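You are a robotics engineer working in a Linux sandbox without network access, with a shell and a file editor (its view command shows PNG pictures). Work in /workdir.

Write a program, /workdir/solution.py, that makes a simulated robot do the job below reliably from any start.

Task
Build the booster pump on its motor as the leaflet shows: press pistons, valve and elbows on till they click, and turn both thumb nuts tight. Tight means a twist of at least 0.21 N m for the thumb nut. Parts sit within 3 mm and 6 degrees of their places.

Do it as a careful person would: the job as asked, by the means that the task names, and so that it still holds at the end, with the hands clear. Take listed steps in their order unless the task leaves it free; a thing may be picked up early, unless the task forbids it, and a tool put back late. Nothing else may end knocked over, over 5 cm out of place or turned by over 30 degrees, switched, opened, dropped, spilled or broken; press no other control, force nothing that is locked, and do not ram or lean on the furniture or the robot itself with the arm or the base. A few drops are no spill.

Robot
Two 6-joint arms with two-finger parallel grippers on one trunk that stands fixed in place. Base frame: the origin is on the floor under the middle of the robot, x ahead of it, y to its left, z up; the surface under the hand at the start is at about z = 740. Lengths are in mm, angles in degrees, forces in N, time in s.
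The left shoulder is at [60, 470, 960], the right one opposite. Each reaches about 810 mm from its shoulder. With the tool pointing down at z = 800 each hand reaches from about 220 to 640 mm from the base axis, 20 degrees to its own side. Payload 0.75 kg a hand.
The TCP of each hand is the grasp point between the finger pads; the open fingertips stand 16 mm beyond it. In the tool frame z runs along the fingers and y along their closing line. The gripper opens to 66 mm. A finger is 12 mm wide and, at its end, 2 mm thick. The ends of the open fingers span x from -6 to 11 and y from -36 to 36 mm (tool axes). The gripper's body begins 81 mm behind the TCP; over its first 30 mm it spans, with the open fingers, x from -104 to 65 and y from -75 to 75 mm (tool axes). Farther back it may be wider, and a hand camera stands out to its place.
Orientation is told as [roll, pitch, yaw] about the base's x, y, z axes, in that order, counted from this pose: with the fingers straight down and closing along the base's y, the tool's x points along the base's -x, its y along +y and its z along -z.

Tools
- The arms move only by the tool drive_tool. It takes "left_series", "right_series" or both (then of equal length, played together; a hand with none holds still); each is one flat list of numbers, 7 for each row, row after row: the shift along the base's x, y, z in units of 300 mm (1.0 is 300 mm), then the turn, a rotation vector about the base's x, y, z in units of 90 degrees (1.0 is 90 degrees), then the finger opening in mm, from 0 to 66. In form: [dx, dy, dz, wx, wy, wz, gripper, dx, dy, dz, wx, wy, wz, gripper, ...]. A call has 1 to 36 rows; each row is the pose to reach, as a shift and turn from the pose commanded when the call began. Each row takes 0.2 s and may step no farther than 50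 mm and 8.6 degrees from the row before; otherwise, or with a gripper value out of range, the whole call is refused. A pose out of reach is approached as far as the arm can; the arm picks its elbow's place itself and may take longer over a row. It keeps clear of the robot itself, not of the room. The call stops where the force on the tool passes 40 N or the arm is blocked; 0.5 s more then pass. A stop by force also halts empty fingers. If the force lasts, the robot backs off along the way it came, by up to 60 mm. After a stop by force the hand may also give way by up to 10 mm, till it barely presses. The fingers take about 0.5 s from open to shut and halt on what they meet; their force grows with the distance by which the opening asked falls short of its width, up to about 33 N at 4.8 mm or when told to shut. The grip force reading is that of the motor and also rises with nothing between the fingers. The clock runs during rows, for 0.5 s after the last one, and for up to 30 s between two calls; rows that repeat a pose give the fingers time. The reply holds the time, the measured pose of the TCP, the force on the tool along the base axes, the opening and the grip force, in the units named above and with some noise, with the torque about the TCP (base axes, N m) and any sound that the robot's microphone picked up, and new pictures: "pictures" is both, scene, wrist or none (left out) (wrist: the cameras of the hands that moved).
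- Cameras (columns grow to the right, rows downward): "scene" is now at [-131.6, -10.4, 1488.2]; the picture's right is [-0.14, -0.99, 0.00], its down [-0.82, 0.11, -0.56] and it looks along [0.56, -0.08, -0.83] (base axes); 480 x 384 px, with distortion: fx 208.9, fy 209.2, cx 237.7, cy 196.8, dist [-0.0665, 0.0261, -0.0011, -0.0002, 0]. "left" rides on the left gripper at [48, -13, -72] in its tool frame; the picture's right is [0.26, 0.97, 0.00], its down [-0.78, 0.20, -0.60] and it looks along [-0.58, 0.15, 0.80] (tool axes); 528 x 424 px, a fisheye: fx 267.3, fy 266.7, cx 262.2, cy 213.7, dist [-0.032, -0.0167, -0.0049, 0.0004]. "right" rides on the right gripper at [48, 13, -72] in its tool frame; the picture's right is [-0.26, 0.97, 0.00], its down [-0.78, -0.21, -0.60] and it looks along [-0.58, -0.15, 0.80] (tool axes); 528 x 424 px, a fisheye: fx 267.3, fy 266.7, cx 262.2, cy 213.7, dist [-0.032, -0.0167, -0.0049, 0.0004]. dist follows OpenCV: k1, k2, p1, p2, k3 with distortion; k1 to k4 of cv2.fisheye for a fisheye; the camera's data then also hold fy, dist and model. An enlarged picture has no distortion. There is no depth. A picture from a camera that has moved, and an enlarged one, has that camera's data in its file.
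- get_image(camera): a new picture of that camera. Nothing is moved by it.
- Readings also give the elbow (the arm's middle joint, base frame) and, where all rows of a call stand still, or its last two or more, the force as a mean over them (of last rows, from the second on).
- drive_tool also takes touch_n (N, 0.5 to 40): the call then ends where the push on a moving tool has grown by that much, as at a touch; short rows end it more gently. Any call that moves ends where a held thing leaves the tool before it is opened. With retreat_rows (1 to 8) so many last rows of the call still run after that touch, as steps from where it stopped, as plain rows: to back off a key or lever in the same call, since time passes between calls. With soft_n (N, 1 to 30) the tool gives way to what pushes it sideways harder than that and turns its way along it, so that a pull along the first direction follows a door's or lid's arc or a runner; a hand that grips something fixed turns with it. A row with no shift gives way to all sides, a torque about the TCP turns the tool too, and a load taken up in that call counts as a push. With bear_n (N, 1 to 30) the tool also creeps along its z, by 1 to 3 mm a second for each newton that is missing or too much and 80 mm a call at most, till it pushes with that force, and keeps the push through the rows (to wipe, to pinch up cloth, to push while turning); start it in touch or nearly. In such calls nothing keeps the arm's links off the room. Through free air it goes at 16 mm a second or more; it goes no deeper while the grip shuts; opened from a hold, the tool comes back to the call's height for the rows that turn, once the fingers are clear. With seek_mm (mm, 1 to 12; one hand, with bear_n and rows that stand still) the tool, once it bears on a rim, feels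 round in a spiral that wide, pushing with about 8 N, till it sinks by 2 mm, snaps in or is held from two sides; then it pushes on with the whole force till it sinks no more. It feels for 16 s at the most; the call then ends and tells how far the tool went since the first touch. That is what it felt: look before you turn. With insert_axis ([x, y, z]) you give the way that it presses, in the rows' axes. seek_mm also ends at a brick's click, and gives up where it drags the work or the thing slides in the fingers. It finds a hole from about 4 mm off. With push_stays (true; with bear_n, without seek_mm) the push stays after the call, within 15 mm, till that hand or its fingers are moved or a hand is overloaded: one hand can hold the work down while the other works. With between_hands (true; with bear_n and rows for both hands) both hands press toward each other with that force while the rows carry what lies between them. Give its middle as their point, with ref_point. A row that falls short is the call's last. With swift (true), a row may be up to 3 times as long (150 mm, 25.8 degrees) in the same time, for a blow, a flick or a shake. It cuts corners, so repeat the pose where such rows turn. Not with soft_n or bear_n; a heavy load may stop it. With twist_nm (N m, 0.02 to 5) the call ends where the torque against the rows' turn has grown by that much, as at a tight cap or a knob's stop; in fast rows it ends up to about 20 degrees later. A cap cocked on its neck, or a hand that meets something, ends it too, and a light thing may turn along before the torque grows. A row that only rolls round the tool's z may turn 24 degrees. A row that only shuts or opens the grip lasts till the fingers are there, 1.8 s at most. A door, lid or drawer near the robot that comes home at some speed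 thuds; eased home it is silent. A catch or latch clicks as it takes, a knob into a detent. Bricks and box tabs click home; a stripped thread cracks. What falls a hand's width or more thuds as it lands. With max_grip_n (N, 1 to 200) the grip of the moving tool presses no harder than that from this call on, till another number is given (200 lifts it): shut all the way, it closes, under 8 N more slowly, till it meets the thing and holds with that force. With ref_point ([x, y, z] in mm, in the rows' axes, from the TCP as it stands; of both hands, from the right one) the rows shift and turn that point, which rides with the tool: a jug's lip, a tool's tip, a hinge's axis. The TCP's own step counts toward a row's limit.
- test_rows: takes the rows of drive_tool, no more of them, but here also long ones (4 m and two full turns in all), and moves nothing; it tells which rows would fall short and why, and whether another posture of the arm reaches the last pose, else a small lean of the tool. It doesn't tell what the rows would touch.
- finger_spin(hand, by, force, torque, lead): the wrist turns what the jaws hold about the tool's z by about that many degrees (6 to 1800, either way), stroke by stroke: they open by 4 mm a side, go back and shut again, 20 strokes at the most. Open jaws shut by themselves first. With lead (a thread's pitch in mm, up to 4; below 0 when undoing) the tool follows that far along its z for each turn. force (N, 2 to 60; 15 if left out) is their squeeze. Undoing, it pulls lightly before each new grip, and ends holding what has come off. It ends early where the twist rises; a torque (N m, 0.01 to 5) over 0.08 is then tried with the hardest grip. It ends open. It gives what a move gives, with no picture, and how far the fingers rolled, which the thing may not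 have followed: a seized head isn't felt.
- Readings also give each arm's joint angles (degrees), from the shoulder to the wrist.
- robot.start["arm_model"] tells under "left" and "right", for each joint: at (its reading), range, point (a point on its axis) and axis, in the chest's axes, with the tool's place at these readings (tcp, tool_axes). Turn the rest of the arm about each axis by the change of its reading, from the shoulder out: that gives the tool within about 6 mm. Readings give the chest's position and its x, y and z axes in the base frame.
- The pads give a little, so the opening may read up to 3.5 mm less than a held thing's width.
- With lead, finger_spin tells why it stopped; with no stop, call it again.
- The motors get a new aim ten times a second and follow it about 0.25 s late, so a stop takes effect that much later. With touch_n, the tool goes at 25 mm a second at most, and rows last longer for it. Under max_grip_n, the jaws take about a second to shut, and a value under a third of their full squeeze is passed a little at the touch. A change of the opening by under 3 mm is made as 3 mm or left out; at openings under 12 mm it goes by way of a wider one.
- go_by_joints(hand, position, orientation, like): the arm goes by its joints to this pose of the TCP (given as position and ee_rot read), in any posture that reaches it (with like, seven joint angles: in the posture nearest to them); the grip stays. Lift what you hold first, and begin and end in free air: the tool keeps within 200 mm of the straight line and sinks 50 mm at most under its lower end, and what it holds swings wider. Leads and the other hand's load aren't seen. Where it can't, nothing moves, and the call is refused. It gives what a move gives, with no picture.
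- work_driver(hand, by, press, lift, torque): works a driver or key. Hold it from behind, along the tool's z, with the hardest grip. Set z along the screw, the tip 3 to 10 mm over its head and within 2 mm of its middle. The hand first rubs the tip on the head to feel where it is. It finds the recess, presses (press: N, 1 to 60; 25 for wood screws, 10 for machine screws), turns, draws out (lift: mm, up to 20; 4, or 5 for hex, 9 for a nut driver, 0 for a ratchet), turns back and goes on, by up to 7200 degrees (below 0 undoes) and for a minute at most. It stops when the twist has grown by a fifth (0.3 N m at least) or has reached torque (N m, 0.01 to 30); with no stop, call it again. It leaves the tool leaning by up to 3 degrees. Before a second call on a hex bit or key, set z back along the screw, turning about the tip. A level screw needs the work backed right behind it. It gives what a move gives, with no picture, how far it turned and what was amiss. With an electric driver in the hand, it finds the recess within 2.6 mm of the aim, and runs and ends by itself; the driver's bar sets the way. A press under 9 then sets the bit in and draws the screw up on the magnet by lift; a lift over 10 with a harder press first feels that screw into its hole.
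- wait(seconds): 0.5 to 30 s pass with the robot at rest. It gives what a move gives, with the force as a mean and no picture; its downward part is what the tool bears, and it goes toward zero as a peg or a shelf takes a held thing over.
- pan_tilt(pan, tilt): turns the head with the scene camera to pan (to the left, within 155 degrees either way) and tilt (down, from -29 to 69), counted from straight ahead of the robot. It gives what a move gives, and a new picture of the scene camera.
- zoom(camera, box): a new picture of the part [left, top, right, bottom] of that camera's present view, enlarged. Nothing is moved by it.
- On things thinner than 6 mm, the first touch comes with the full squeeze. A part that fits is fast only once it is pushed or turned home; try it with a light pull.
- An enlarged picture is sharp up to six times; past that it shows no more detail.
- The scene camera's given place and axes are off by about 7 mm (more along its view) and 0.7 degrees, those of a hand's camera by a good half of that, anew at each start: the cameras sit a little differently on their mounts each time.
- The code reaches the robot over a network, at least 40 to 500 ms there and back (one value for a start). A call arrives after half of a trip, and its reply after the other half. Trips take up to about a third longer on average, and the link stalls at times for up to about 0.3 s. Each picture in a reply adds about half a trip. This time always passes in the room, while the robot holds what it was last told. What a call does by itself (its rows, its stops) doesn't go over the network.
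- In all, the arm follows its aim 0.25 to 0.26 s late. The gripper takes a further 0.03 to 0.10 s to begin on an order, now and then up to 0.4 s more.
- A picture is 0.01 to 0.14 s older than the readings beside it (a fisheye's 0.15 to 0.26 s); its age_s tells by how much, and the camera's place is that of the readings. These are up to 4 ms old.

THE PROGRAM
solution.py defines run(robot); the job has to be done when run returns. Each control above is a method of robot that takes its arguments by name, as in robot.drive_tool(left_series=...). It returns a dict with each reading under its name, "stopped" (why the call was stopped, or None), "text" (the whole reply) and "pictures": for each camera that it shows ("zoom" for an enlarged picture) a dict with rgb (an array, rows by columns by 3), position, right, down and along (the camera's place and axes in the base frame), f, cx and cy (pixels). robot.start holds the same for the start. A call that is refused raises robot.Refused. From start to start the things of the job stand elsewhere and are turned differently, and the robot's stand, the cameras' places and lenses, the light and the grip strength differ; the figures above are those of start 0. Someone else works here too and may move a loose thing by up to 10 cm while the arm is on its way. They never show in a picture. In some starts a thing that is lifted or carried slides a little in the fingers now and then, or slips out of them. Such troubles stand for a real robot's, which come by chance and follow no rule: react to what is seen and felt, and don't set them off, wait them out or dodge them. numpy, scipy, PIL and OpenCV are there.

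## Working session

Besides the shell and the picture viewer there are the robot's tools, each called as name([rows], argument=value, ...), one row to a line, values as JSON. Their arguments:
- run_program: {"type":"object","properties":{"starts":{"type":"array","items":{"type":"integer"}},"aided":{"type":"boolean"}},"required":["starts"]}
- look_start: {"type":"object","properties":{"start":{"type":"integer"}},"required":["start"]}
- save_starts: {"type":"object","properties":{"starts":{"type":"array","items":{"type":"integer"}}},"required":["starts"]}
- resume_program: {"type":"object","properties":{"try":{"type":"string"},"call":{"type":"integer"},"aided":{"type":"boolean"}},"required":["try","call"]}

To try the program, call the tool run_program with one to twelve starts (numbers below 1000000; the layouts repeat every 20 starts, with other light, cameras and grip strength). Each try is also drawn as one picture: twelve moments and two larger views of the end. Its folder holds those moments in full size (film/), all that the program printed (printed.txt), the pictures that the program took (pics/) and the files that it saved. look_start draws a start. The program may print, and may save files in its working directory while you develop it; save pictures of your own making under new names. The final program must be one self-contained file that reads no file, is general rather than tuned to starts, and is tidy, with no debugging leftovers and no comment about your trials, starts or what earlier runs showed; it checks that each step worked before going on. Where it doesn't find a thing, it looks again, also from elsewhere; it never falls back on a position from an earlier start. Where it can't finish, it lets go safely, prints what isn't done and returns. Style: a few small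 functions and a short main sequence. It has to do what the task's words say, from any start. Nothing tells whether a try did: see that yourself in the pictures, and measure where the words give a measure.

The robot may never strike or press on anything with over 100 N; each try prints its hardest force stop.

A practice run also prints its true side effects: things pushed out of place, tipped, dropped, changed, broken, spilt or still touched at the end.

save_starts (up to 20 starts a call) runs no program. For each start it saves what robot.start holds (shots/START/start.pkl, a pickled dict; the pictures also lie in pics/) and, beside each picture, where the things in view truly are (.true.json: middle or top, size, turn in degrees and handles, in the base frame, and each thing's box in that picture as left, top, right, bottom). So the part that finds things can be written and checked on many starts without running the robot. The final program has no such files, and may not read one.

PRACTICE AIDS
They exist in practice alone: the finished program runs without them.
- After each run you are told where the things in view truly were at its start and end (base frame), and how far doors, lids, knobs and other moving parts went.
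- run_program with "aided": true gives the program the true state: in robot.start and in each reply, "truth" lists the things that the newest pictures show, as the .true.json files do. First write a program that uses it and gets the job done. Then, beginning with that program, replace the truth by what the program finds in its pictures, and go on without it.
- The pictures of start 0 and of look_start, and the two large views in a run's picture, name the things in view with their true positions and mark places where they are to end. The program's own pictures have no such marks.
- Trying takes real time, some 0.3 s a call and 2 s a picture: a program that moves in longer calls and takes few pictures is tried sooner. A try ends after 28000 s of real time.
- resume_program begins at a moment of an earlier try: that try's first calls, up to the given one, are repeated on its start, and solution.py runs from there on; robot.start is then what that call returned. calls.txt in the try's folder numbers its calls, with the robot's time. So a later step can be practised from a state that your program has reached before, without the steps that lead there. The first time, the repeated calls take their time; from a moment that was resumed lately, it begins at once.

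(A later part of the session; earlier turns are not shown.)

```bash
cd /workdir; cat src/e_vision.py src/f_robot.py
```

```text
# ---------------------------------------------------------------- pictures

def camera_pose(data):
    axes = np.array([data["right"], data["down"], data["along"]]).T
    return pose(Rotation.from_matrix(axes).as_matrix(), data["position"])


class Picture:
    """A picture without distortion, and how well shapes fit it. Poses are in the camera's frame."""
    WAYS = compass(22.5)[:8]

    def __init__(self, rgb, f, cx, cy):
        self.f, self.middle = f, np.array([cx, cy])
        self.image = cv2.GaussianBlur(rgb.astype(np.float32), (0, 0), .7)
        self.size = np.array(rgb.shape[1::-1])
        self.maps = {}

    def pixels(self, points):
        return points[..., :2] / points[..., 2:] * self.f + self.middle

    def sample(self, uv):
        uv = uv.astype(np.float32)
        return cv2.remap(self.image, uv[..., 0], uv[..., 1], cv2.INTER_CUBIC, borderMode=cv2.BORDER_REPLICATE)

    def in_view(self, points, T, solids, others, border=4):
        """Which points of a shape at T are in the picture and hidden neither by it nor by others."""
        ahead, eye = moved(T, points), inv(T)[:3, 3]
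        uv = self.pixels(ahead)
        seen = (ahead[:, 2] > 15) & ((uv > border) & (uv < self.size - 1 - border)).all(1)
        for solid in solids:
            seen[seen] = ~solid.hides(points[seen], eye, -.25)
        for place, shape, margin in others:
            back = inv(place)
            for solid in shape:
                seen[seen] = ~solid.hides(moved(back, ahead[seen]), back[:3, 3], margin)
        return seen

    def outline(self, solids, T, others=(), border=4):
        """The points and directions of the edges in view."""
        points, tangents = (np.vstack(each) for each in zip(*(s.edges(inv(T)[:3, 3]) for s in solids)))
        seen = self.in_view(points, T, solids, others, border)
        return points[seen], tangents[seen]

    def project(self, points, tangents, T):
        uv = self.pixels(moved(T, points))
        along = self.pixels(moved(T, points + .05 * tangents)) - uv
        return uv, along[:, ::-1] * [1, -1] / (norm(along, axis=1)[:, None] + 1e-12)

    def nearest_edges(self, uv, normals, reach):
        """How far along each normal an edge lies, and how strong it is."""
        steps = np.arange(-reach - 1.5, reach + 1.6, .5)
        line, aside = uv[:, None] + steps[:, None] * normals[:, None], (normals[:, ::-1] * [1.2, -1.2])[:, None]
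        left, middle, right = (self.sample(line + k * aside) for k in (-1, 0, 1))
        profile = (left + middle + right) / 3
        slope = norm(profile[:, 2:] - profile[:, :-2], axis=2)
        before, peak, after, steps = slope[:, :-2], slope[:, 1:-1], slope[:, 2:], steps[2:-2]
        is_edge = (peak >= before) & (peak > after) & (peak > 2.5) & (peak > .7 * norm(left - right, axis=2)[:, 2:-2])
        merit = is_edge * np.sqrt(peak) * np.exp(-1.5 * (steps / reach) ** 2)
        best = np.arange(len(uv)), merit.argmax(1)
        bulge = np.minimum(before - 2 * peak + after, -1e-6)[best]
        return steps[best[1]] + np.clip(.25 * (before - after)[best] / bulge, -.5, .5), (peak * is_edge)[best]

    def edge_maps(self, shrink):
        """For each of eight ways: how much the shrunk picture has an edge across it."""
        if shrink not in self.maps:
            image = cv2.GaussianBlur(self.image, (0, 0), .5 * shrink)[::shrink, ::shrink]
            gx, gy = cv2.Sobel(image, -1, 1, 0) / 8, cv2.Sobel(image, -1, 0, 1) / 8
            slopes = np.array([norm(gx * c + gy * s, axis=2) for c, s in self.WAYS], np.float32)
            nearby = cv2.GaussianBlur(slopes.max(0), (0, 0), 2)
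            clear = np.clip((slopes - np.roll(slopes, 4, 0)) / (nearby + 3), 0, 1)
            self.maps[shrink] = [np.pad(cv2.GaussianBlur(m, (0, 0), .8), 100, constant_values=.1) for m in clear]
        return self.maps[shrink]

    def colour_map(self, colour, shrink):
        if (colour, shrink) not in self.maps:
            self.maps[colour, shrink] = np.pad(likeness(self.image[::shrink, ::shrink], colour), 100)
        return self.maps[colour, shrink]

    def shifted(self, maps, uv, reach, shrink):
        """The mean of the maps, each at its pixel, for all shifts up to reach; gives the shifts too."""
        r = int(min(np.ceil(reach / shrink), 48))
        corners = np.clip((uv / shrink).round().astype(int), -50, self.size // shrink + 50) + 100 - r
        total = np.zeros((2 * r + 1, 2 * r + 1), np.float32)
        for values, (x, y) in zip(maps, corners.tolist()):
            total += values[y:y + 2 * r + 1, x:x + 2 * r + 1]
        return np.dstack(np.mgrid[-r:r + 1, -r:r + 1][::-1]) * shrink, total / len(uv)

    def shifted_edges(self, points, tangents, T, reach, shrink):
        uv, normals = self.project(points, tangents, T)
        maps = self.edge_maps(shrink)
        return self.shifted([maps[way] for way in np.abs(normals @ self.WAYS.T).argmax(1)], uv, reach, shrink)

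    def shifted_paint(self, paint, T, reach, shrink):
        return np.mean([self.shifted(itertools.repeat(self.colour_map(colour, shrink)), self.pixels(moved(T, points)),
                                     reach, shrink)[1] for colour, points in paint], 0)

    def slopes(self, points, T):
        """How the pixels of some points move with the pose."""
        return np.stack([self.pixels(moved(T @ twist(step), points)) - self.pixels(moved(T, points))
                         for step in np.eye(6) * 1e-3], -1) * 1e3

    def guesses(self, solids, T, cov, others):
        """The likeliest poses near T, from random ones each shifted over the picture."""
        points, tangents = self.outline(solids, T, others, border=-20)
        if len(points) < 12:
            return []
        points, tangents = (a[::1 + len(points) // 150] for a in (points, tangents))
        slopes = self.slopes(points, T)
        H = slopes.mean(0)
        scatter = H @ cov @ H.T + np.eye(2)
        gain = cov @ H.T @ inv(scatter)
        rest = cov - gain @ H @ cov
        reach, warp = 3.5 * np.sqrt(np.trace(scatter)), np.sqrt(np.einsum("nij,jk,nik->", slopes, rest, slopes) / len(points))
        shrink = int(np.clip(max(reach / 48, warp / 4, self.f / T[2, 3] / 4) + .7, 1, 6))
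        random, found = np.random.default_rng(0), []
        for i in range(int(np.clip(6 * (warp / shrink) ** 2, 1, 120))):
            step = random.multivariate_normal(np.zeros(6), rest, check_valid="ignore") * (i > 0)
            shifts, scores = self.shifted_edges(points, tangents, T @ twist(step), reach, shrink)
            scores -= .006 * ((shifts @ inv(scatter)) * shifts).sum(2)
            for _ in range(2):
                best = np.unravel_index(scores.argmax(), scores.shape)
                found.append((scores[best], T @ twist(step + gain @ shifts[best])))
                scores[norm(shifts - shifts[best], axis=2) < 3.5 * shrink] = -1
        found.sort(key=lambda each: -each[0])
        return [(guess, 3 * shrink) for score, guess in found[:6] if score > .7 * found[0][0]]

    def refine(self, solids, start, reach, T, cov, others=()):
        """Fits a shape's edges from a start; T and cov are what is known beforehand."""
        prior, pose_now = inv(cov + 1e-6 * np.eye(6)), start
        close = max(1, .2 * self.f / T[2, 3])
        for turn, reach in enumerate(np.geomspace(max(reach, 2.5 * close), 2 * close, 6)):
            if turn % 3 == 0:
                points, tangents = self.outline(solids, pose_now, others)
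            if len(points) < 12:
                return Fit(T, 0, 0, None, None)
            uv, normals = self.project(points, tangents, pose_now)
            offsets, strength = self.nearest_edges(uv, normals, reach)
            J, step = np.einsum("ni,nij->nj", normals, self.slopes(points, pose_now)), np.zeros(6)
            away = untwist(inv(T) @ pose_now)
            for _ in range(4):
                miss = offsets - J @ step
                weight = np.minimum(strength / 12, 1) / (1 + (miss / (.3 * reach)) ** 2) ** 2 / close ** 2
                step = solve(J.T * weight @ J + prior, J.T @ (weight * offsets) - prior @ away)
            pose_now = pose_now @ twist(step)
        share, information = np.mean((strength > 0) & (abs(miss) < close)), J.T * weight @ J
        surprise = (away + step) @ prior @ (away + step)
        pull = information @ away + J.T @ (weight * offsets)
        return Fit(pose_now, share, share - .004 * surprise, *self.temper(information, pull, points, pose_now))

    def temper(self, information, pull, points, T):
        """Allows for the shapes being slightly off, which tells most along the line of sight."""
        middle = points.mean(0)
        size = 2 * np.sqrt(points.var(0).sum())
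        sight = inv(T)[:3, 3] - middle
        errors = np.c_[np.diag(spread(.08, 8 / size + .03)), np.r_[sight * .25 / size, 0, 0, 0]]
        errors = carried(at(*-middle)) @ errors
        softer = inv(np.eye(6) + information @ errors @ errors.T)
        return softer @ information, softer @ pull

    def fit(self, solids, T, cov, others=()):
        fits = [self.refine(solids, guess, reach, T, cov, others) for guess, reach in self.guesses(solids, T, cov, others)]
        return max(fits, key=lambda fit: fit.merit, default=Fit(T, 0, 0, None, None))

    def colours(self, points, T):
        return self.sample(self.pixels(moved(T, points))[None])[0]

    def painted(self, paint, T, others=()):
        """How well the colours of a part at T are there, from 0 to 1."""
        shown = [(colour, points[self.in_view(points, T, (), others)]) for colour, points in paint]
        return np.mean([np.median(likeness(self.colours(points, T), colour)) for colour, points in shown if len(points)] or 0)


def likeness(rgb, colour):
    red, green, blue = np.moveaxis(np.log((np.maximum(rgb, 0) + 8) / np.add(colour, 8)), -1, 0)
    return 1 / (1 + ((red - green) / .25) ** 2 + ((green - blue) / .35) ** 2 + (green / .6) ** 2)


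Fit = collections.namedtuple("Fit", "T share merit information pull")


def stitched(tiles):
    """One picture from several enlargements by a camera that stood still."""
    f = min(tile["f"] for tile in tiles)
    lows = np.array([-np.array([t["cx"], t["cy"]]) * f / t["f"] for t in tiles])
    highs = lows + [np.array(t["rgb"].shape[1::-1]) * f / t["f"] for t in tiles]
    middle, size = -lows.min(0), np.ptp(np.vstack([lows, highs]), axis=0).astype(int).tolist()
    total = 0
    for tile, low in zip(tiles, lows):
        fade = np.outer(*(np.bartlett(n) for n in tile["rgb"].shape[:2]))[..., None] ** 2
        warp = np.c_[np.eye(2) * f / tile["f"], low + middle]
        total = total + cv2.warpAffine(np.dstack([tile["rgb"] * fade, fade]), warp, size)
    return Picture(total[..., :3] / (total[..., 3:] + 1e-12), f, *middle)


def search(picture, camera, kind, attitude, level, place, extent, doubt):
    """Where a kind of part may lie in an attitude, in a rectangle at a level: scores and fits."""
    view, z = inv(camera), level + attitude[2, 3]
    scale = picture.f / moved(view, [*place, z])[2]
    shrink = int(np.clip(scale * np.interp(kind.radius, (7, 50), (.9, 1.6)) + .5, 1, 6))
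    cells = [middle + half * ((np.arange(n) + .5) * 2 / n - 1)
             for middle, half, n in zip(place, extent, np.ceil(np.divide(extent, 35 * shrink / scale)))]
    step, found, kept = np.interp(kind.radius, (20, 50), (15, 7.5)), [], []
    for x, y, yaw in itertools.product(*cells, kind.headings(attitude, step)):
        T = view @ at(x, y, level, yaw) @ attitude
        points, tangents = picture.outline(kind.solids, T, border=-80)
        if len(points) < 12:
            continue
        shifts, scores = picture.shifted_edges(*(a[::1 + len(points) // 100] for a in (points, tangents)), T, 999, shrink)
        scores *= picture.shifted_paint(kind.paint, T, 999, shrink)
        peaks = np.flatnonzero(scores == cv2.dilate(scores, np.ones((9, 9))))
        for i in peaks[np.argsort(-scores.flat[peaks])[:5]]:
            ray = camera[:3, :3] @ [*(picture.pixels(T[:3, 3]) + shifts.reshape(-1, 2)[i] - picture.middle), picture.f]
            found.append((scores.flat[i], camera[:2, 3] + ray[:2] * (z - camera[2, 3]) / ray[2], yaw))
    period = kind.headings(attitude, 1)[-1] + 1
    for score, spot, yaw in sorted(found, key=lambda each: -each[0])[:400]:
        if len(kept) < 14 and all(norm(spot - other) > 10 or abs(wrap(yaw - turn, period)) > 25 for other, turn in kept):
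            kept.append((spot, yaw))
    fits = [picture.fit(kind.solids, view @ at(*spot, level, yaw) @ attitude, np.diag(doubt ** 2)) for spot, yaw in kept]
    return [(fit.share * picture.painted(kind.paint, fit.T), fit) for fit in fits]
# ---------------------------------------------------------------- cameras and arms

class Camera(Frame):
    def __init__(self, rig, name, parent, local, doubt):
        super().__init__(rig.belief, parent, local, doubt)
        self.rig, self.name, lens = rig, name, rig.robot.start["pictures"][name]
        self.size = np.array(lens["rgb"].shape[1::-1])
        self.matrix = np.array([[lens["f"], 0, lens["cx"]], [0, lens["fy"], lens["cy"]], [0, 0, 1]])
        self.dist, self.fisheye = np.array(lens["dist"], float), lens["model"] == "fisheye"

    def frame_around(self, points):
        """The corners of the part of the plain picture that shows some points."""
        ahead = moved(inv(self.T), points)[None]
        ahead[..., 2] = np.maximum(ahead[..., 2], 10)
        project = cv2.fisheye.projectPoints if self.fisheye else cv2.projectPoints
        uv = project(ahead, np.zeros(3), np.zeros(3), self.matrix, self.dist)[0].reshape(-1, 2)
        return np.clip(uv.min(0), 0, self.size), np.clip(uv.max(0), 0, self.size)

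    def zoom(self, middle, size):
        """An enlarged picture. It is older than the readings beside it, so it is taken again while the hand still sways."""
        corner = np.clip(middle - size / 2, 0, self.size - size)
        for _ in range(4):
            before = self.T
            tile = self.rig.call("zoom", camera=self.name, box=np.r_[corner, corner + size].tolist())["pictures"]["zoom"]
            for arm in self.rig.arms:
                if arm.camera is self:
                    arm.stands_at(camera_pose(tile) @ inv(arm.mount))
            if norm((self.T - before)[:3, 3]) < 1.9:
                break
        return tile

    def picture(self, points, border=10):
        low, high = self.frame_around(points)
        tile = self.zoom((low + high) / 2, np.full(2, np.clip((high - low).max() + 2 * border, 90, 400)))
        return Picture(tile["rgb"], tile["f"], tile["cx"], tile["cy"])

    def panorama(self, points):
        low, high = self.frame_around(points)
        size = self.size / 4.8
        counts = np.maximum(np.ceil((high - low) / (.92 * size)), 1).astype(int)
        return stitched([self.zoom(low + (high - low) * (np.array(cell) + .5) / counts, size) for cell in np.ndindex(*counts)])


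class Arm:
    """An arm and its hand. Each joint trails its command by a lead, and by its play against the way it last went."""
    PLAY = np.array([.09, .4, .2, .12, .16, .12])
    NO_STEP = np.array([.03, .04, .06, .1, .08, .25])
    EASE = np.array([.12, .2, .12, .5, .5, 1])
    STIFFNESS = np.array([5, 5.5, 6, 2, 2.7, 1])

    def __init__(self, rig, side):
        start = rig.robot.start
        self.rig, self.side = rig, side
        self.linkage = Linkage(np.add(start["arm_model"][side]["point"][1], start["chest position"]).round())
        self.joints = Joints(rig.belief, self.linkage)
        self.wrist = Flex(rig.belief, self.joints)
        self.fingers = Fingers(rig.belief, self.wrist)
        self.mount = inv(self.read_pose(start)) @ camera_pose(start["pictures"][side])
        self.camera = Camera(rig, side, self.wrist, self.mount, spread((3.5, 3.5, 7), .45))
        self.take(start)
        self.command = self.aim = self.joints.read
        self.lead = self.way = np.zeros(6)
        self.opening, self.held, self.width, self.as_picked = 66, None, 0, None

    def read_pose(self, reply):
        turn = Rotation.from_euler("xyz", reply[self.side + "_ee_rot"], degrees=True)
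        return pose(turn.as_matrix(), reply[self.side + "_position"]) @ DOWN

    def stands_at(self, T):
        before, self.joints.read = self.joints.read, self.linkage.inverse(T)
        self.wrist.fade(.5 + 4 * norm(self.joints.read - before))

    def take(self, reply):
        self.stands_at(self.read_pose(reply))
        self.force, self.twist = np.array(reply[self.side + "_ft_force"]), reply[self.side + "_torque"][2]
        self.fingers.opening = reply[self.side + "_opening"]

    def joints_for(self, frame, T):
        """The readings at which a frame that rides on the hand is at T."""
        return self.linkage.inverse(T @ inv(frame.T) @ self.joints.T) - self.joints.offsets

    def send(self, aims, **options):
        """Commands some joint positions in turn; tells whether the call ran through."""
        steps = [self.command]
        for aim in np.clip(aims, LOWEST - 3, HIGHEST + 3):
            steps += self.linkage.steps(steps[-1], aim)
        for first in range(1, len(steps), 24):
            origin, poses = self.linkage.forward(self.command), [self.linkage.forward(q) for q in steps[first:first + 24]]
            rows = [[*(T - origin)[:3, 3] / 300, *untwist(T @ inv(origin))[3:] / 90, self.opening] for T in poses]
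            reply = self.rig.call("drive_tool", **{self.side + "_series": np.ravel(rows).tolist()}, **options)
            self.command = steps[first:first + 24][-1]
            if reply["stopped"] or "out of reach" in reply["text"]:
                self.command = self.aim = self.joints.read
                if self.held and "left the tool" in reply["text"]:
                    self.lose_hold()
                return False
        return True

    def squashes(self, part):
        return self.held is part and part.kind.soft and self.fingers.opening < self.width - 3.6

    def lose_hold(self):
        part, self.held = self.held, None
        self.rig.lose(part, "slipped out of the fingers")

    def follow(self, path, free=True, **options):
        """Goes through some joint readings. In free air it learns the lead anew."""
        aims = []
        for joints in path:
            moving = abs(joints - self.aim) > self.NO_STEP
            self.way, self.aim = np.where(moving, np.sign(joints - self.aim), self.way), np.where(moving, joints, self.aim)
            aims.append(joints + self.lead + self.way * self.PLAY)
        done = self.send(aims, **options)
        if done and free:
            self.learn_lead()
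        return done

    def learn_lead(self):
        self.aim, self.lead = self.joints.read, self.command - self.joints.read - self.way * self.PLAY

    def trim_lead(self):
        """Keeps of the lead what shifts the fingertips; the rest is the slack of a stretched arm, and does not last."""
        J = (carried(TIP) @ self.linkage.jacobian(self.joints.read))[:3]
        self.lead = np.linalg.pinv(J) @ J @ self.lead

    def line_to(self, frame, T, speed=20):
        """The joint readings along a straight line of a frame that rides on the hand; it slows toward the end."""
        here = frame.T
        change = untwist(inv(here) @ T)
        length = max(norm(change[:3]), 4 * norm(change[3:]))
        shares = 1 - np.linspace(1, 0, int(1.5 * length / speed) + 2 + (length > 6))[1:] ** 1.5
        return [self.joints_for(frame, here @ twist(share * change)) for share in shares]

    def swing_to(self, frame, T, floor):
        """Like line_to, but by the joints. The shoulder keeps the frame over the height that floor gives for each place."""
        start, goal, here = self.joints.read, self.joints_for(frame, T), frame.T
        on_hand, path = (inv(self.joints.T) @ here)[:, 3], []
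        count = int(max(norm((T - here)[:3, 3]) / 22, abs(goal - start).max() / 5)) + 3
        for share in (1 - np.cos(np.linspace(0, np.pi, count + 1)[1:])) / 2:
            joints = start + share * (goal - start)
            there = (self.linkage.forward(joints + self.joints.offsets) @ on_hand)[:3]
            lowest = max(floor(there), min(here[2, 3], T[2, 3]))
            joints[1] -= np.degrees(max(lowest - there[2], 0) / norm((there - self.linkage.shoulder)[:2]))
            path.append(joints)
        return path

    def move(self, path):
        if not self.follow(path):
            raise Trouble(f"the {self.side} arm was stopped")

    def go(self, frame, T):
        self.move(self.line_to(frame, T))

    def nudge(self, frame, T, height=1.):
        """A small step of an upright frame toward T, most of it by the light joints; height is how little that counts."""
        here = frame.T
        J = carried(inv(self.joints.T) @ here @ pose(here[:3, :3].T, 0)) @ self.linkage.jacobian(self.joints.read + self.joints.offsets)
        off = np.r_[(T - here)[:3, 3], untwist(T @ inv(here))[3:]]
        J, off = (np.divide(a.T, (.3, .3, height, 1.2, 1.2, .6)).T for a in (J, off))
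        self.move([self.joints.read + solve(J.T @ J + np.diag(self.EASE ** -2), J.T @ off)])

    def settle(self, frame, T, within, tries=4):
        """Corrects till a frame that rides on the hand is at T; its height counts less."""
        for _ in range(tries):
            aside = (frame.T - T)[:3, 3]
            if max(norm(aside[:2]) / within, abs(aside[2]) / (.6 + within), norm(untwist(inv(T) @ frame.T)[3:]) / 1.5) < 1:
                return
            self.nudge(frame, T, .6)

    def bear(self, rest, load):
        """A step toward pressing straight down with a load."""
        J = self.joints.T[:3, :3] @ self.linkage.jacobian(self.joints.read)[:3]
        self.send([self.command + np.degrees(J.T @ (self.force - rest.force - [0, 0, load])) / 1000 / self.STIFFNESS])

    def rest(self):
        """The readings in free air, to compare with later."""
        return Rest(self.force, self.lead)

    def load(self, rest):
        return (self.force - rest.force)[2]

    def relax(self, rest):
        self.aim, self.lead, self.way = self.joints.read, rest.lead, np.zeros(6)
        self.follow([self.aim], free=False)

    def grip(self, opening, force=200):
        self.opening = opening
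        self.send([self.command] * 2, max_grip_n=force)


Rest = collections.namedtuple("Rest", "force lead")


def within_limits(joints):
    return ((joints > LOWEST) & (joints < HIGHEST)).all()
```

```bash
cd /workdir; cat src/g_rig.py src/h_plan.py
```

```text
# ---------------------------------------------------------------- seeing

KIT = [MOTOR, BEARING, WOBBLE, HOUSING, DIAPHRAGM, *[PISTON] * 4, VALVE_PLATE, VALVE, GASKET, HEAD, *[NUT, ELBOW] * 2]
BENCH = (470, -50), (250, 510)


class Rig:
    """The robot, with all that it believes of itself and the parts."""

    def __init__(self, robot):
        self.robot, self.belief = robot, Belief()
        self.left, self.right = self.arms = Arm(self, "left"), Arm(self, "right")
        self.neck = Frame(self.belief, None, camera_pose(robot.start["pictures"]["scene"]), spread(0, 0))
        self.scene = Camera(self, "scene", self.neck, np.eye(4), spread((6, 6, 12), .6))
        self.parts, self.lost = [], [Part(self.belief, kind) for kind in KIT]
        self.motor = self.lost[0]
        self.overview, self.clutter, self.label, self.clicked = None, None, 0, False
        self.doubted, self.missed = [], []

    def call(self, tool, **arguments):
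        try:
            reply = getattr(self.robot, tool)(**arguments)
        except self.robot.Refused as refusal:
            raise Trouble(f"{tool} was refused: {refusal}")
        if "left_position" in reply:
            for arm in self.arms:
                arm.take(reply)
        self.clicked |= any(sound in str(reply.get("heard")) for sound in ("snap", "click"))
        return reply

    def other(self, arm):
        return self.left if arm is self.right else self.right

    def lose(self, part, how):
        """Gives up what is known of a part's place, and ends the attempt."""
        if part in self.parts:
            part.ride_on(None)
            self.parts.remove(part)
            self.lost.append(part)
            self.doubted.append(part.T[:3, 3])
        raise Trouble(f"the {part.kind.name} {how}")

    def regain(self, part):
        self.lost.remove(part)
        self.parts.append(part)

    def mounted(self):
        return [part for part in self.parts if isinstance(part.parent, Part)]

    def hiders(self, camera, thing, besides=()):
        """What may stand between a camera and a thing."""
        view, place = inv(camera.T), thing.T[:3, 3]
        return [(view @ other.T, other.solids, .8 if isinstance(other, Fingers) else -.25)
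                for other in self.parts + [arm.fingers for arm in self.arms]
                if other not in (thing, *besides) and norm(other.T[:3, 3] - place) < (400 if isinstance(other, Fingers) else 130)]

    def locate(self, picture, camera, thing, enough=.5):
        """Fits a thing to a picture and takes that in, if it fits well enough."""
        (T, H), riders = thing.seen_from(camera), self.mounted() if thing is self.motor else []
        solids = thing.solids + [Screen(solid, inv(thing.T) @ part.T) for part in riders for solid in part.solids]
        fit = picture.fit(solids, T, H @ self.belief.cov @ H.T + np.diag(spread(.1, .05) ** 2), self.hiders(camera, thing, riders))
        if fit.merit >= enough:
            self.belief.learn(H, fit.information, fit.pull)
        return fit.merit >= enough

    def around(self, camera, part):
        """Points round where a camera expects a part, the wider the more that is in doubt."""
        H = part.seen_from(camera)[1][:3]
        half = part.kind.radius + 2 + 2 * np.sqrt(np.trace(H @ self.belief.cov @ H.T))
        return moved(part.T, np.vstack([np.c_[compass(45) * half, np.full(8, z)] for z in (part.kind.bottom, part.kind.height)]))

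    def look(self, camera, part, *doubts, enough=.5):
        """Looks at a part, allowing for one more doubt each time, till it fits."""
        for doubt in doubts:
            part.loosen(doubt)
            if self.locate(camera.picture(self.around(camera, part)), camera, part, enough):
                return True
        return False


def spot_parts(rig, picture, camera, kinds, place, extent, strayed=False):
    """Searches a picture for parts of some kinds; yields each new one's kind and its pose in the camera's frame."""
    view, doubt, found = inv(camera.T), spread(6, 8) if strayed else spread(4, (1, 1, 5)), []
    for kind in kinds:
        level = TABLE_Z + (TRAY_DEPTH if strayed else kind.stands)
        for attitude in kind.attitudes if strayed else [np.eye(4)]:
            found += [(score * .8 ** sum(norm(moved(camera.T, fit.T[:3, 3]) - spot) < 15 for spot in rig.doubted), kind, fit.T)
                      for score, fit in search(picture, camera.T, kind, attitude, level, place, extent, doubt)]
    taken = []
    for score, kind, T in sorted(found, key=lambda each: -each[0]):
        known = [moved(view @ part.T, part.kind.middle) for part in rig.parts if part.kind.is_plate == kind.is_plate]
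        middle, known = moved(T, kind.middle), known + [point for other, point in taken if other is kind]
        if score > .3 and all(norm(np.cross(middle, point)) > min(kind.radius, 12) * norm(point) for point in known):
            taken.append((kind, middle))
            yield kind, T


def adopt(rig, picture, camera, part, T):
    """Takes in that a part lies where a picture shows it."""
    part.put(camera, T, spread(1.5, 2))
    part.loosen(spread(0, 0), .02 * (part.T - camera.T)[:3, 3])
    rig.locate(picture, camera, part)
    part.ride_on(None)


def views(rig):
    """Pictures of the bench from one place after another, each with its camera and the area to search."""
    for turned in (False, True):
        for arm in rig.arms:
            park(rig, arm)
        if turned:
            rig.neck.local = camera_pose(rig.call("pan_tilt", pan=-4, tilt=50)["pictures"]["scene"])
        yield rig.scene.panorama(corners_of((*BENCH[0], TABLE_Z + 25), (*BENCH[1], 25))), rig.scene, *BENCH
    for (arm, side), y in itertools.product(((rig.right, -1), (rig.left, 1)), (290, 50)):
        place = np.add(rig.motor.T[:2, 3] if rig.motor in rig.parts else BENCH[0], (-20, side * y))
        view_from(rig, arm, (*place, TABLE_Z), 0, (5, 15, 25, 35), (380, 450, 520))
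        yield arm.camera.panorama(corners_of((*place, TABLE_Z), (150, 150, 0))), arm.camera, place, (150, 150)


def find(rig):
    """Searches for the parts as they are laid out, the motor first, till all are found or no view is left."""
    for picture, camera, place, extent in views(rig):
        for kinds in ({MOTOR}, set(KIT) - {MOTOR}):
            for kind, T in spot_parts(rig, picture, camera, kinds & {part.kind for part in rig.lost}, place, extent):
                part = next((part for part in rig.lost if part.kind is kind), None)
                if part:
                    rig.regain(part)
                    adopt(rig, picture, camera, part, T)
                    upright = at(*part.T[:2, 3], TABLE_Z + kind.stands, yaw_of(part.T))
                    part.expect(None, upright, spread((999, 999, .5), (.15, .15, 999)))
        if camera is rig.scene:
            rig.overview = picture
            rig.label += label_side(picture, camera, rig.motor) if rig.motor in rig.parts else 0
        if not rig.lost:
            return
    if rig.motor in rig.lost:
        raise Trouble("the motor is not to be seen")


def examine(rig, part, spot):
    """Has a close look from two sides at a place where a lost part may lie; tells whether it does."""
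    arm, kind = min(rig.arms, key=lambda arm: norm(spot - arm.linkage.shoulder)), part.kind
    stance = (10, 20, 30, 40), np.array([190, 240, 300]) + kind.radius
    view_from(rig, arm, spot, -30, *stance)
    picture = arm.camera.picture(corners_of(spot, np.add(max(kind.radius, kind.height), (12, 12, 0))), 0)
    for _, T in spot_parts(rig, picture, arm.camera, {kind}, spot[:2], (10, 10), strayed=True):
        adopt(rig, picture, arm.camera, part, T)
        view_from(rig, arm, spot, 30, *stance)
        return rig.look(arm.camera, part, spread(1, 2))
    return False


def recover(rig, part):
    """Searches for a part that is not where it was, however it may lie now."""
    part.strayed = True
    for picture, camera, place, extent in views(rig):
        found = spot_parts(rig, picture, camera, {part.kind}, place, extent, strayed=True)
        for spot in [moved(camera.T @ T, part.kind.middle) for _, T in found][:3]:
            if examine(rig, part, spot):
                return rig.regain(part)
            rig.doubted.append(spot)
    raise Trouble(f"the {part.kind.name} is not to be seen")


def clutter(picture, camera, motor):
    """The points of the table that do not look like the mat on which the motor stands."""
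    view, points = inv(camera.T), grid(motor.T[:2, 3], 280, 5)
    around_base = moved(motor.T, np.c_[compass(10) * (105, 85), np.full(36, MOTOR.bottom)])
    colours = picture.colours(np.c_[points, np.full(len(points), TABLE_Z)], view)
    ratios = np.log((np.maximum(colours, 0) + 8) / (np.median(picture.colours(around_base, view), 0) + 8))
    return points[(np.ptp(ratios, axis=1) > .16) | (abs(ratios.mean(1)) > .8)]


def label_side(picture, camera, motor):
    """Evidence that the label is on the motor's -y side (above 0) or opposite (below 0)."""
    T, votes = motor.seen_from(camera)[0], 0
    eye = inv(T)[:2, 3]
    for side, angle in itertools.product((-1, 1), np.radians(np.arange(-36, 37, 6))):
        outward = side * np.array([np.sin(angle), -np.cos(angle)])
        points = np.array([[*outward * 33.8, z] for z in (-38, -44, -60, -66, -78, -84)])
        if outward @ eye > .5 * norm(eye) and picture.in_view(points, T, motor.solids, ()).all():
            light = picture.colours(points, T).mean(1) + 10
            votes += side * np.clip(np.log(np.median(light[:4]) / light[4:].mean()) - .45, -.45, .45)
    return votes


def see_fingers(rig, arm):
    """Learns how a hand's camera sits on its mount from the fingertips; both of them have to fit."""
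    for opening in (66, 50, 34):
        arm.grip(opening)
        picture = arm.camera.picture(moved(arm.fingers.T, corners_of((0, 0, -14), (12, opening / 2 + 9, 18))), 20)
        if rig.locate(picture, arm.camera, arm.fingers, .66):
            return
    raise Trouble(f"the {arm.side} hand's camera does not show its fingers")


def calibrate(rig, arm):
    """Learns the errors of an arm and its camera from views of the motor."""
    camera, motor, seen = arm.camera, rig.motor, 0
    for turn, leans in ((0, (20, 30, 40, 50)), (-35, (5, 15, 25, 40, 55)), (35, (25, 35, 45, 55)), (0, (45, 55)),
                        (20, (10, 25, 40, 55))):
        view_from(rig, arm, motor.T[:3, 3], turn, leans, (270, 320, 380, 450))
        picture = camera.picture(rig.around(camera, motor), 0)
        if rig.locate(picture, camera, motor):
            seen += 1
            rig.label += label_side(picture, camera, motor)
        if seen == 4:
            break
    if seen < 3:
        rig.label = 0
        rig.lose(motor, f"is not where the {arm.side} hand's camera expects it")
# ---------------------------------------------------------------- planning

LEANS, RIGHTING_LEANS = np.arange(0, 47, 5.), np.arange(-60, 151, 5.)
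HANDOVER_COST = 6
DECK_EDGE = np.linspace((197, -600, 820), (197, 600, 820), 150)


def joints_at(arm, T):
    return arm.linkage.inverse(T @ inv(TIP)) - arm.joints.offsets


def strain(arm, T):
    """How awkward a pose of the fingertips is for fine work; infinite where the arm is all but stretched."""
    joints = joints_at(arm, T)
    _, _, elbow, roll, bend, spin = joints
    if not within_limits(joints) or elbow < 33:
        return np.inf
    return (roll / 70) ** 2 + (spin / 130) ** 2 + (max(52 - elbow, 0) / 10) ** 2 + (max(30 - bend, 0) / 10) ** 2


def floor(rig, place):
    """The least height at which to travel over a place."""
    tops = [part.T[2, 3] + part.kind.height for part in rig.mounted()]
    return np.interp(norm(place[:2] - rig.motor.T[:2, 3]), (135, 230), (max([FLANGE_Z + STUD_TIP, *tops]) + 20, TABLE_Z + 62))


def clearance(T, opening, points):
    """How near the gripper comes to some points or its body to the table, with its fingertips at T."""
    solids, near = gripper(opening), moved(inv(T), points)
    body = min(moved(T, solid.skin)[:, 2].min() for solid in PALM) - TABLE_Z - TRAY_DEPTH - 8
    near = near[norm(near - [0, 0, -70], axis=1) < 165]
    return min([body] + [solid.distance(near).min() for solid in solids if len(near)])


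def obstacles(rig, part):
    return np.vstack([DECK_EDGE] + [moved(other.T, other.kind.skin) for other in rig.parts if other is not part])


def raised(T, rise):
    """A pose of the fingertips drawn back upward, square to their closing line."""
    return at(*rise * ([0, 0, 1] - T[2, 1] * T[:3, 1])) @ T


def cost(arm, T, rise, opening, points):
    """How badly the fingertips come down to T, with care over the last rise mm."""
    if abs(T[2, 1]) > .55 or T[2, 2] > -.2:
        return np.inf
    poses = T, raised(T, rise)
    total = max(strain(arm, each) for each in poses)
    if total == np.inf or joints_at(arm, at(z=max(floor(arm.rig, T[:3, 3]) - T[2, 3], rise) + 10) @ T)[2] < 22:
        return np.inf
    room = min(clearance(each, opening, points) for each in poses)
    misses = sum(norm((T - miss)[:3, 3]) < 8 and abs(T[:3, 1] @ miss[:3, 1]) > .9 for miss in arm.rig.missed)
    return np.inf if room < .3 else total + 6 / room + (6 * T[2, 1]) ** 2 + 5 * misses


def grip_pose(lean, depth):
    """The fingertips' pose in a hold's frame, with their lowest corner at depth and their pads across its axis."""
    if lean > 65:
        return at(z=depth) @ leaning(0, lean) @ at(z=3)
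    rim = np.vstack([np.linspace(FINGER[i], FINGER[j], 100) for i, j in ((4, 0), (0, 1), (1, 5))])
    rim = moved(leaning(0, lean), rim)
    ahead = rim[rim[:, 2] <= rim[:, 2].min() + 3.5, 0]
    return at(-(ahead.min() + ahead.max()) / 2, 0, depth - rim[:, 2].min()) @ leaning(0, lean)


def best_turn(arm, kind, T, grip, rise, opening, points):
    """The cost and the pose of the easiest of a part's like poses."""
    return least((cost(arm, T @ at(yaw=yaw) @ grip, rise, opening, points), T @ at(yaw=yaw))
                 for yaw in np.arange(0, 359, kind.period or 15))


def lies_flat(part):
    """Whether a part is too thin to be held unless the fingertips touch what it lies on."""
    return part.kind.grip_z < 0 and part.strayed


def free_places(rig, part, attitudes, count):
    """Some poses on the bare mat in which a part has room, well within reach of both arms."""
    taken, kind = KDTree(np.vstack([rig.clutter, obstacles(rig, part)[:, :2]])), part.kind
    spots, places = grid(rig.motor.T[:2, 3], 225, 15), []
    far = np.max([norm(spots - arm.linkage.shoulder[:2], axis=1) for arm in rig.arms], 0)
    for turn in (at(yaw=yaw) @ attitude for attitude in attitudes for yaw in kind.headings(attitude, 30)):
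        room = taken.query(spots[:, None] + moved(turn, kind.skin[::1 + len(kind.skin) // 60])[:, :2])[0].min(1)
        merit = np.where((room > 9) & (spots[:, 0] > DECK_EDGE[0, 0] + 120), 4 * np.minimum(room, 25) - far, -np.inf)
        for _ in range(count):
            if merit.max() > -np.inf:
                places.append(at(*spots[merit.argmax()], TABLE_Z) @ turn)
                merit[norm(spots - spots[merit.argmax()], axis=1) < 50] = -np.inf
    return places


Grip = collections.namedtuple("Grip", "cost arm T width")


def plan_route(rig, part, goal, entry):
    """The grip to pick a part with and, where one grip will not do, a place to put it down on the way."""
    kind, points, upright = part.kind, obstacles(rig, part), is_upright(part.T)
    depth, easy_lean = (0, 15) if lies_flat(part) else (kind.grip_z, 30)
    grips = [Grip(hold.cost + (min(lean, 60) / easy_lean) ** 2, arm, hold.frame @ grip_pose(lean, depth), hold.width)
             for lean in (LEANS if upright else RIGHTING_LEANS) for hold in kind.holds for arm in rig.arms]

    def costs(T, rise, wider):
        return np.array([best_turn(grip.arm, kind, T, grip.T, rise, ajar(grip.width) + wider, points)[0] for grip in grips])

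    own, picking = np.array([grip.cost for grip in grips]), costs(part.T, 40, 5)
    onward = direct = own + costs(goal, entry + 10, 0)
    attitudes = [attitude for attitude in kind.attitudes if tilt_of(attitude) < (1 if upright else 150)]
    places = free_places(rig, part, attitudes, 2) if min(picking + direct) > HANDOVER_COST + 8 else []
    resting = np.array([costs(place, 30, 3) for place in places] + [np.full(len(grips), np.inf)])
    for _ in range(4):
        by_way = own + resting + HANDOVER_COST + (resting + onward).min(1, keepdims=True)
        onward = np.minimum(direct, by_way.min(0))
    best = np.argmin(picking + onward)
    if picking[best] + onward[best] == np.inf:
        raise Trouble(f"there is no way to grip the {kind.name}")
    grip = grips[best]
    turned = best_turn(grip.arm, kind, part.T, grip.T, 40, ajar(grip.width) + 5, points)[1]
    return grip._replace(T=inv(part.T) @ turned @ grip.T), None if onward[best] == direct[best] else places[by_way[:, best].argmin()]


def travel(rig, arm, frame, T, opening=66):
    """Brings a frame that rides on the hand to T, over the parts and round or over the motor; opening is for an empty hand."""
    for _ in range(2):
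        short = floor(rig, frame.T[:3, 3]) - frame.T[2, 3]
        if short > 7:
            arm.go(frame, at(z=short) @ frame.T)
    if not arm.held:
        arm.opening = opening
    over = at(z=max(floor(rig, T[:3, 3]) - T[2, 3], 0)) @ T
    arm.move(arm.swing_to(frame, over, functools.partial(floor, rig)))
    if over[2, 3] > T[2, 3]:
        arm.go(frame, T)


def viewpoint(arm, target, turn, leans, distances):
    """A pose of the fingertips from which the hand's camera looks past them at a point."""
    mount = arm.camera.seen_from(arm.fingers)[0]
    poses = [at(*target) @ leaning(arm.linkage.heading(target) + turn, lean) @ at(*-moved(mount, [0, -.28 * far, .96 * far]))
             for far, lean in itertools.product(distances, leans)]
    return least((max(strain(arm, T), 5) + max(floor(arm.rig, T[:3, 3]) - 15 - T[2, 3], 0), T) for T in poses)[1]


def stand_at(rig, arm, T):
    if norm((T - arm.fingers.T)[:3, 3]) > 35:
        travel(rig, arm, arm.fingers, T)


def park(rig, arm):
    stand_at(rig, arm, at(380, arm.linkage.shoulder[1], 990) @ leaning(0, 10))


def view_from(rig, arm, *sight):
    """Brings one hand to a viewpoint, with the other out of its way."""
    park(rig, rig.other(arm))
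    travel(rig, arm, arm.fingers, viewpoint(arm, *sight))


def watch(rig, arm, turn=0):
    """Puts a hand where its camera sees the top of the pump from the side."""
    stand_at(rig, arm, viewpoint(arm, moved(rig.motor.T, [0, 0, 45]), turn, (38, 45, 52), (320, 360, 400, 450)))
```

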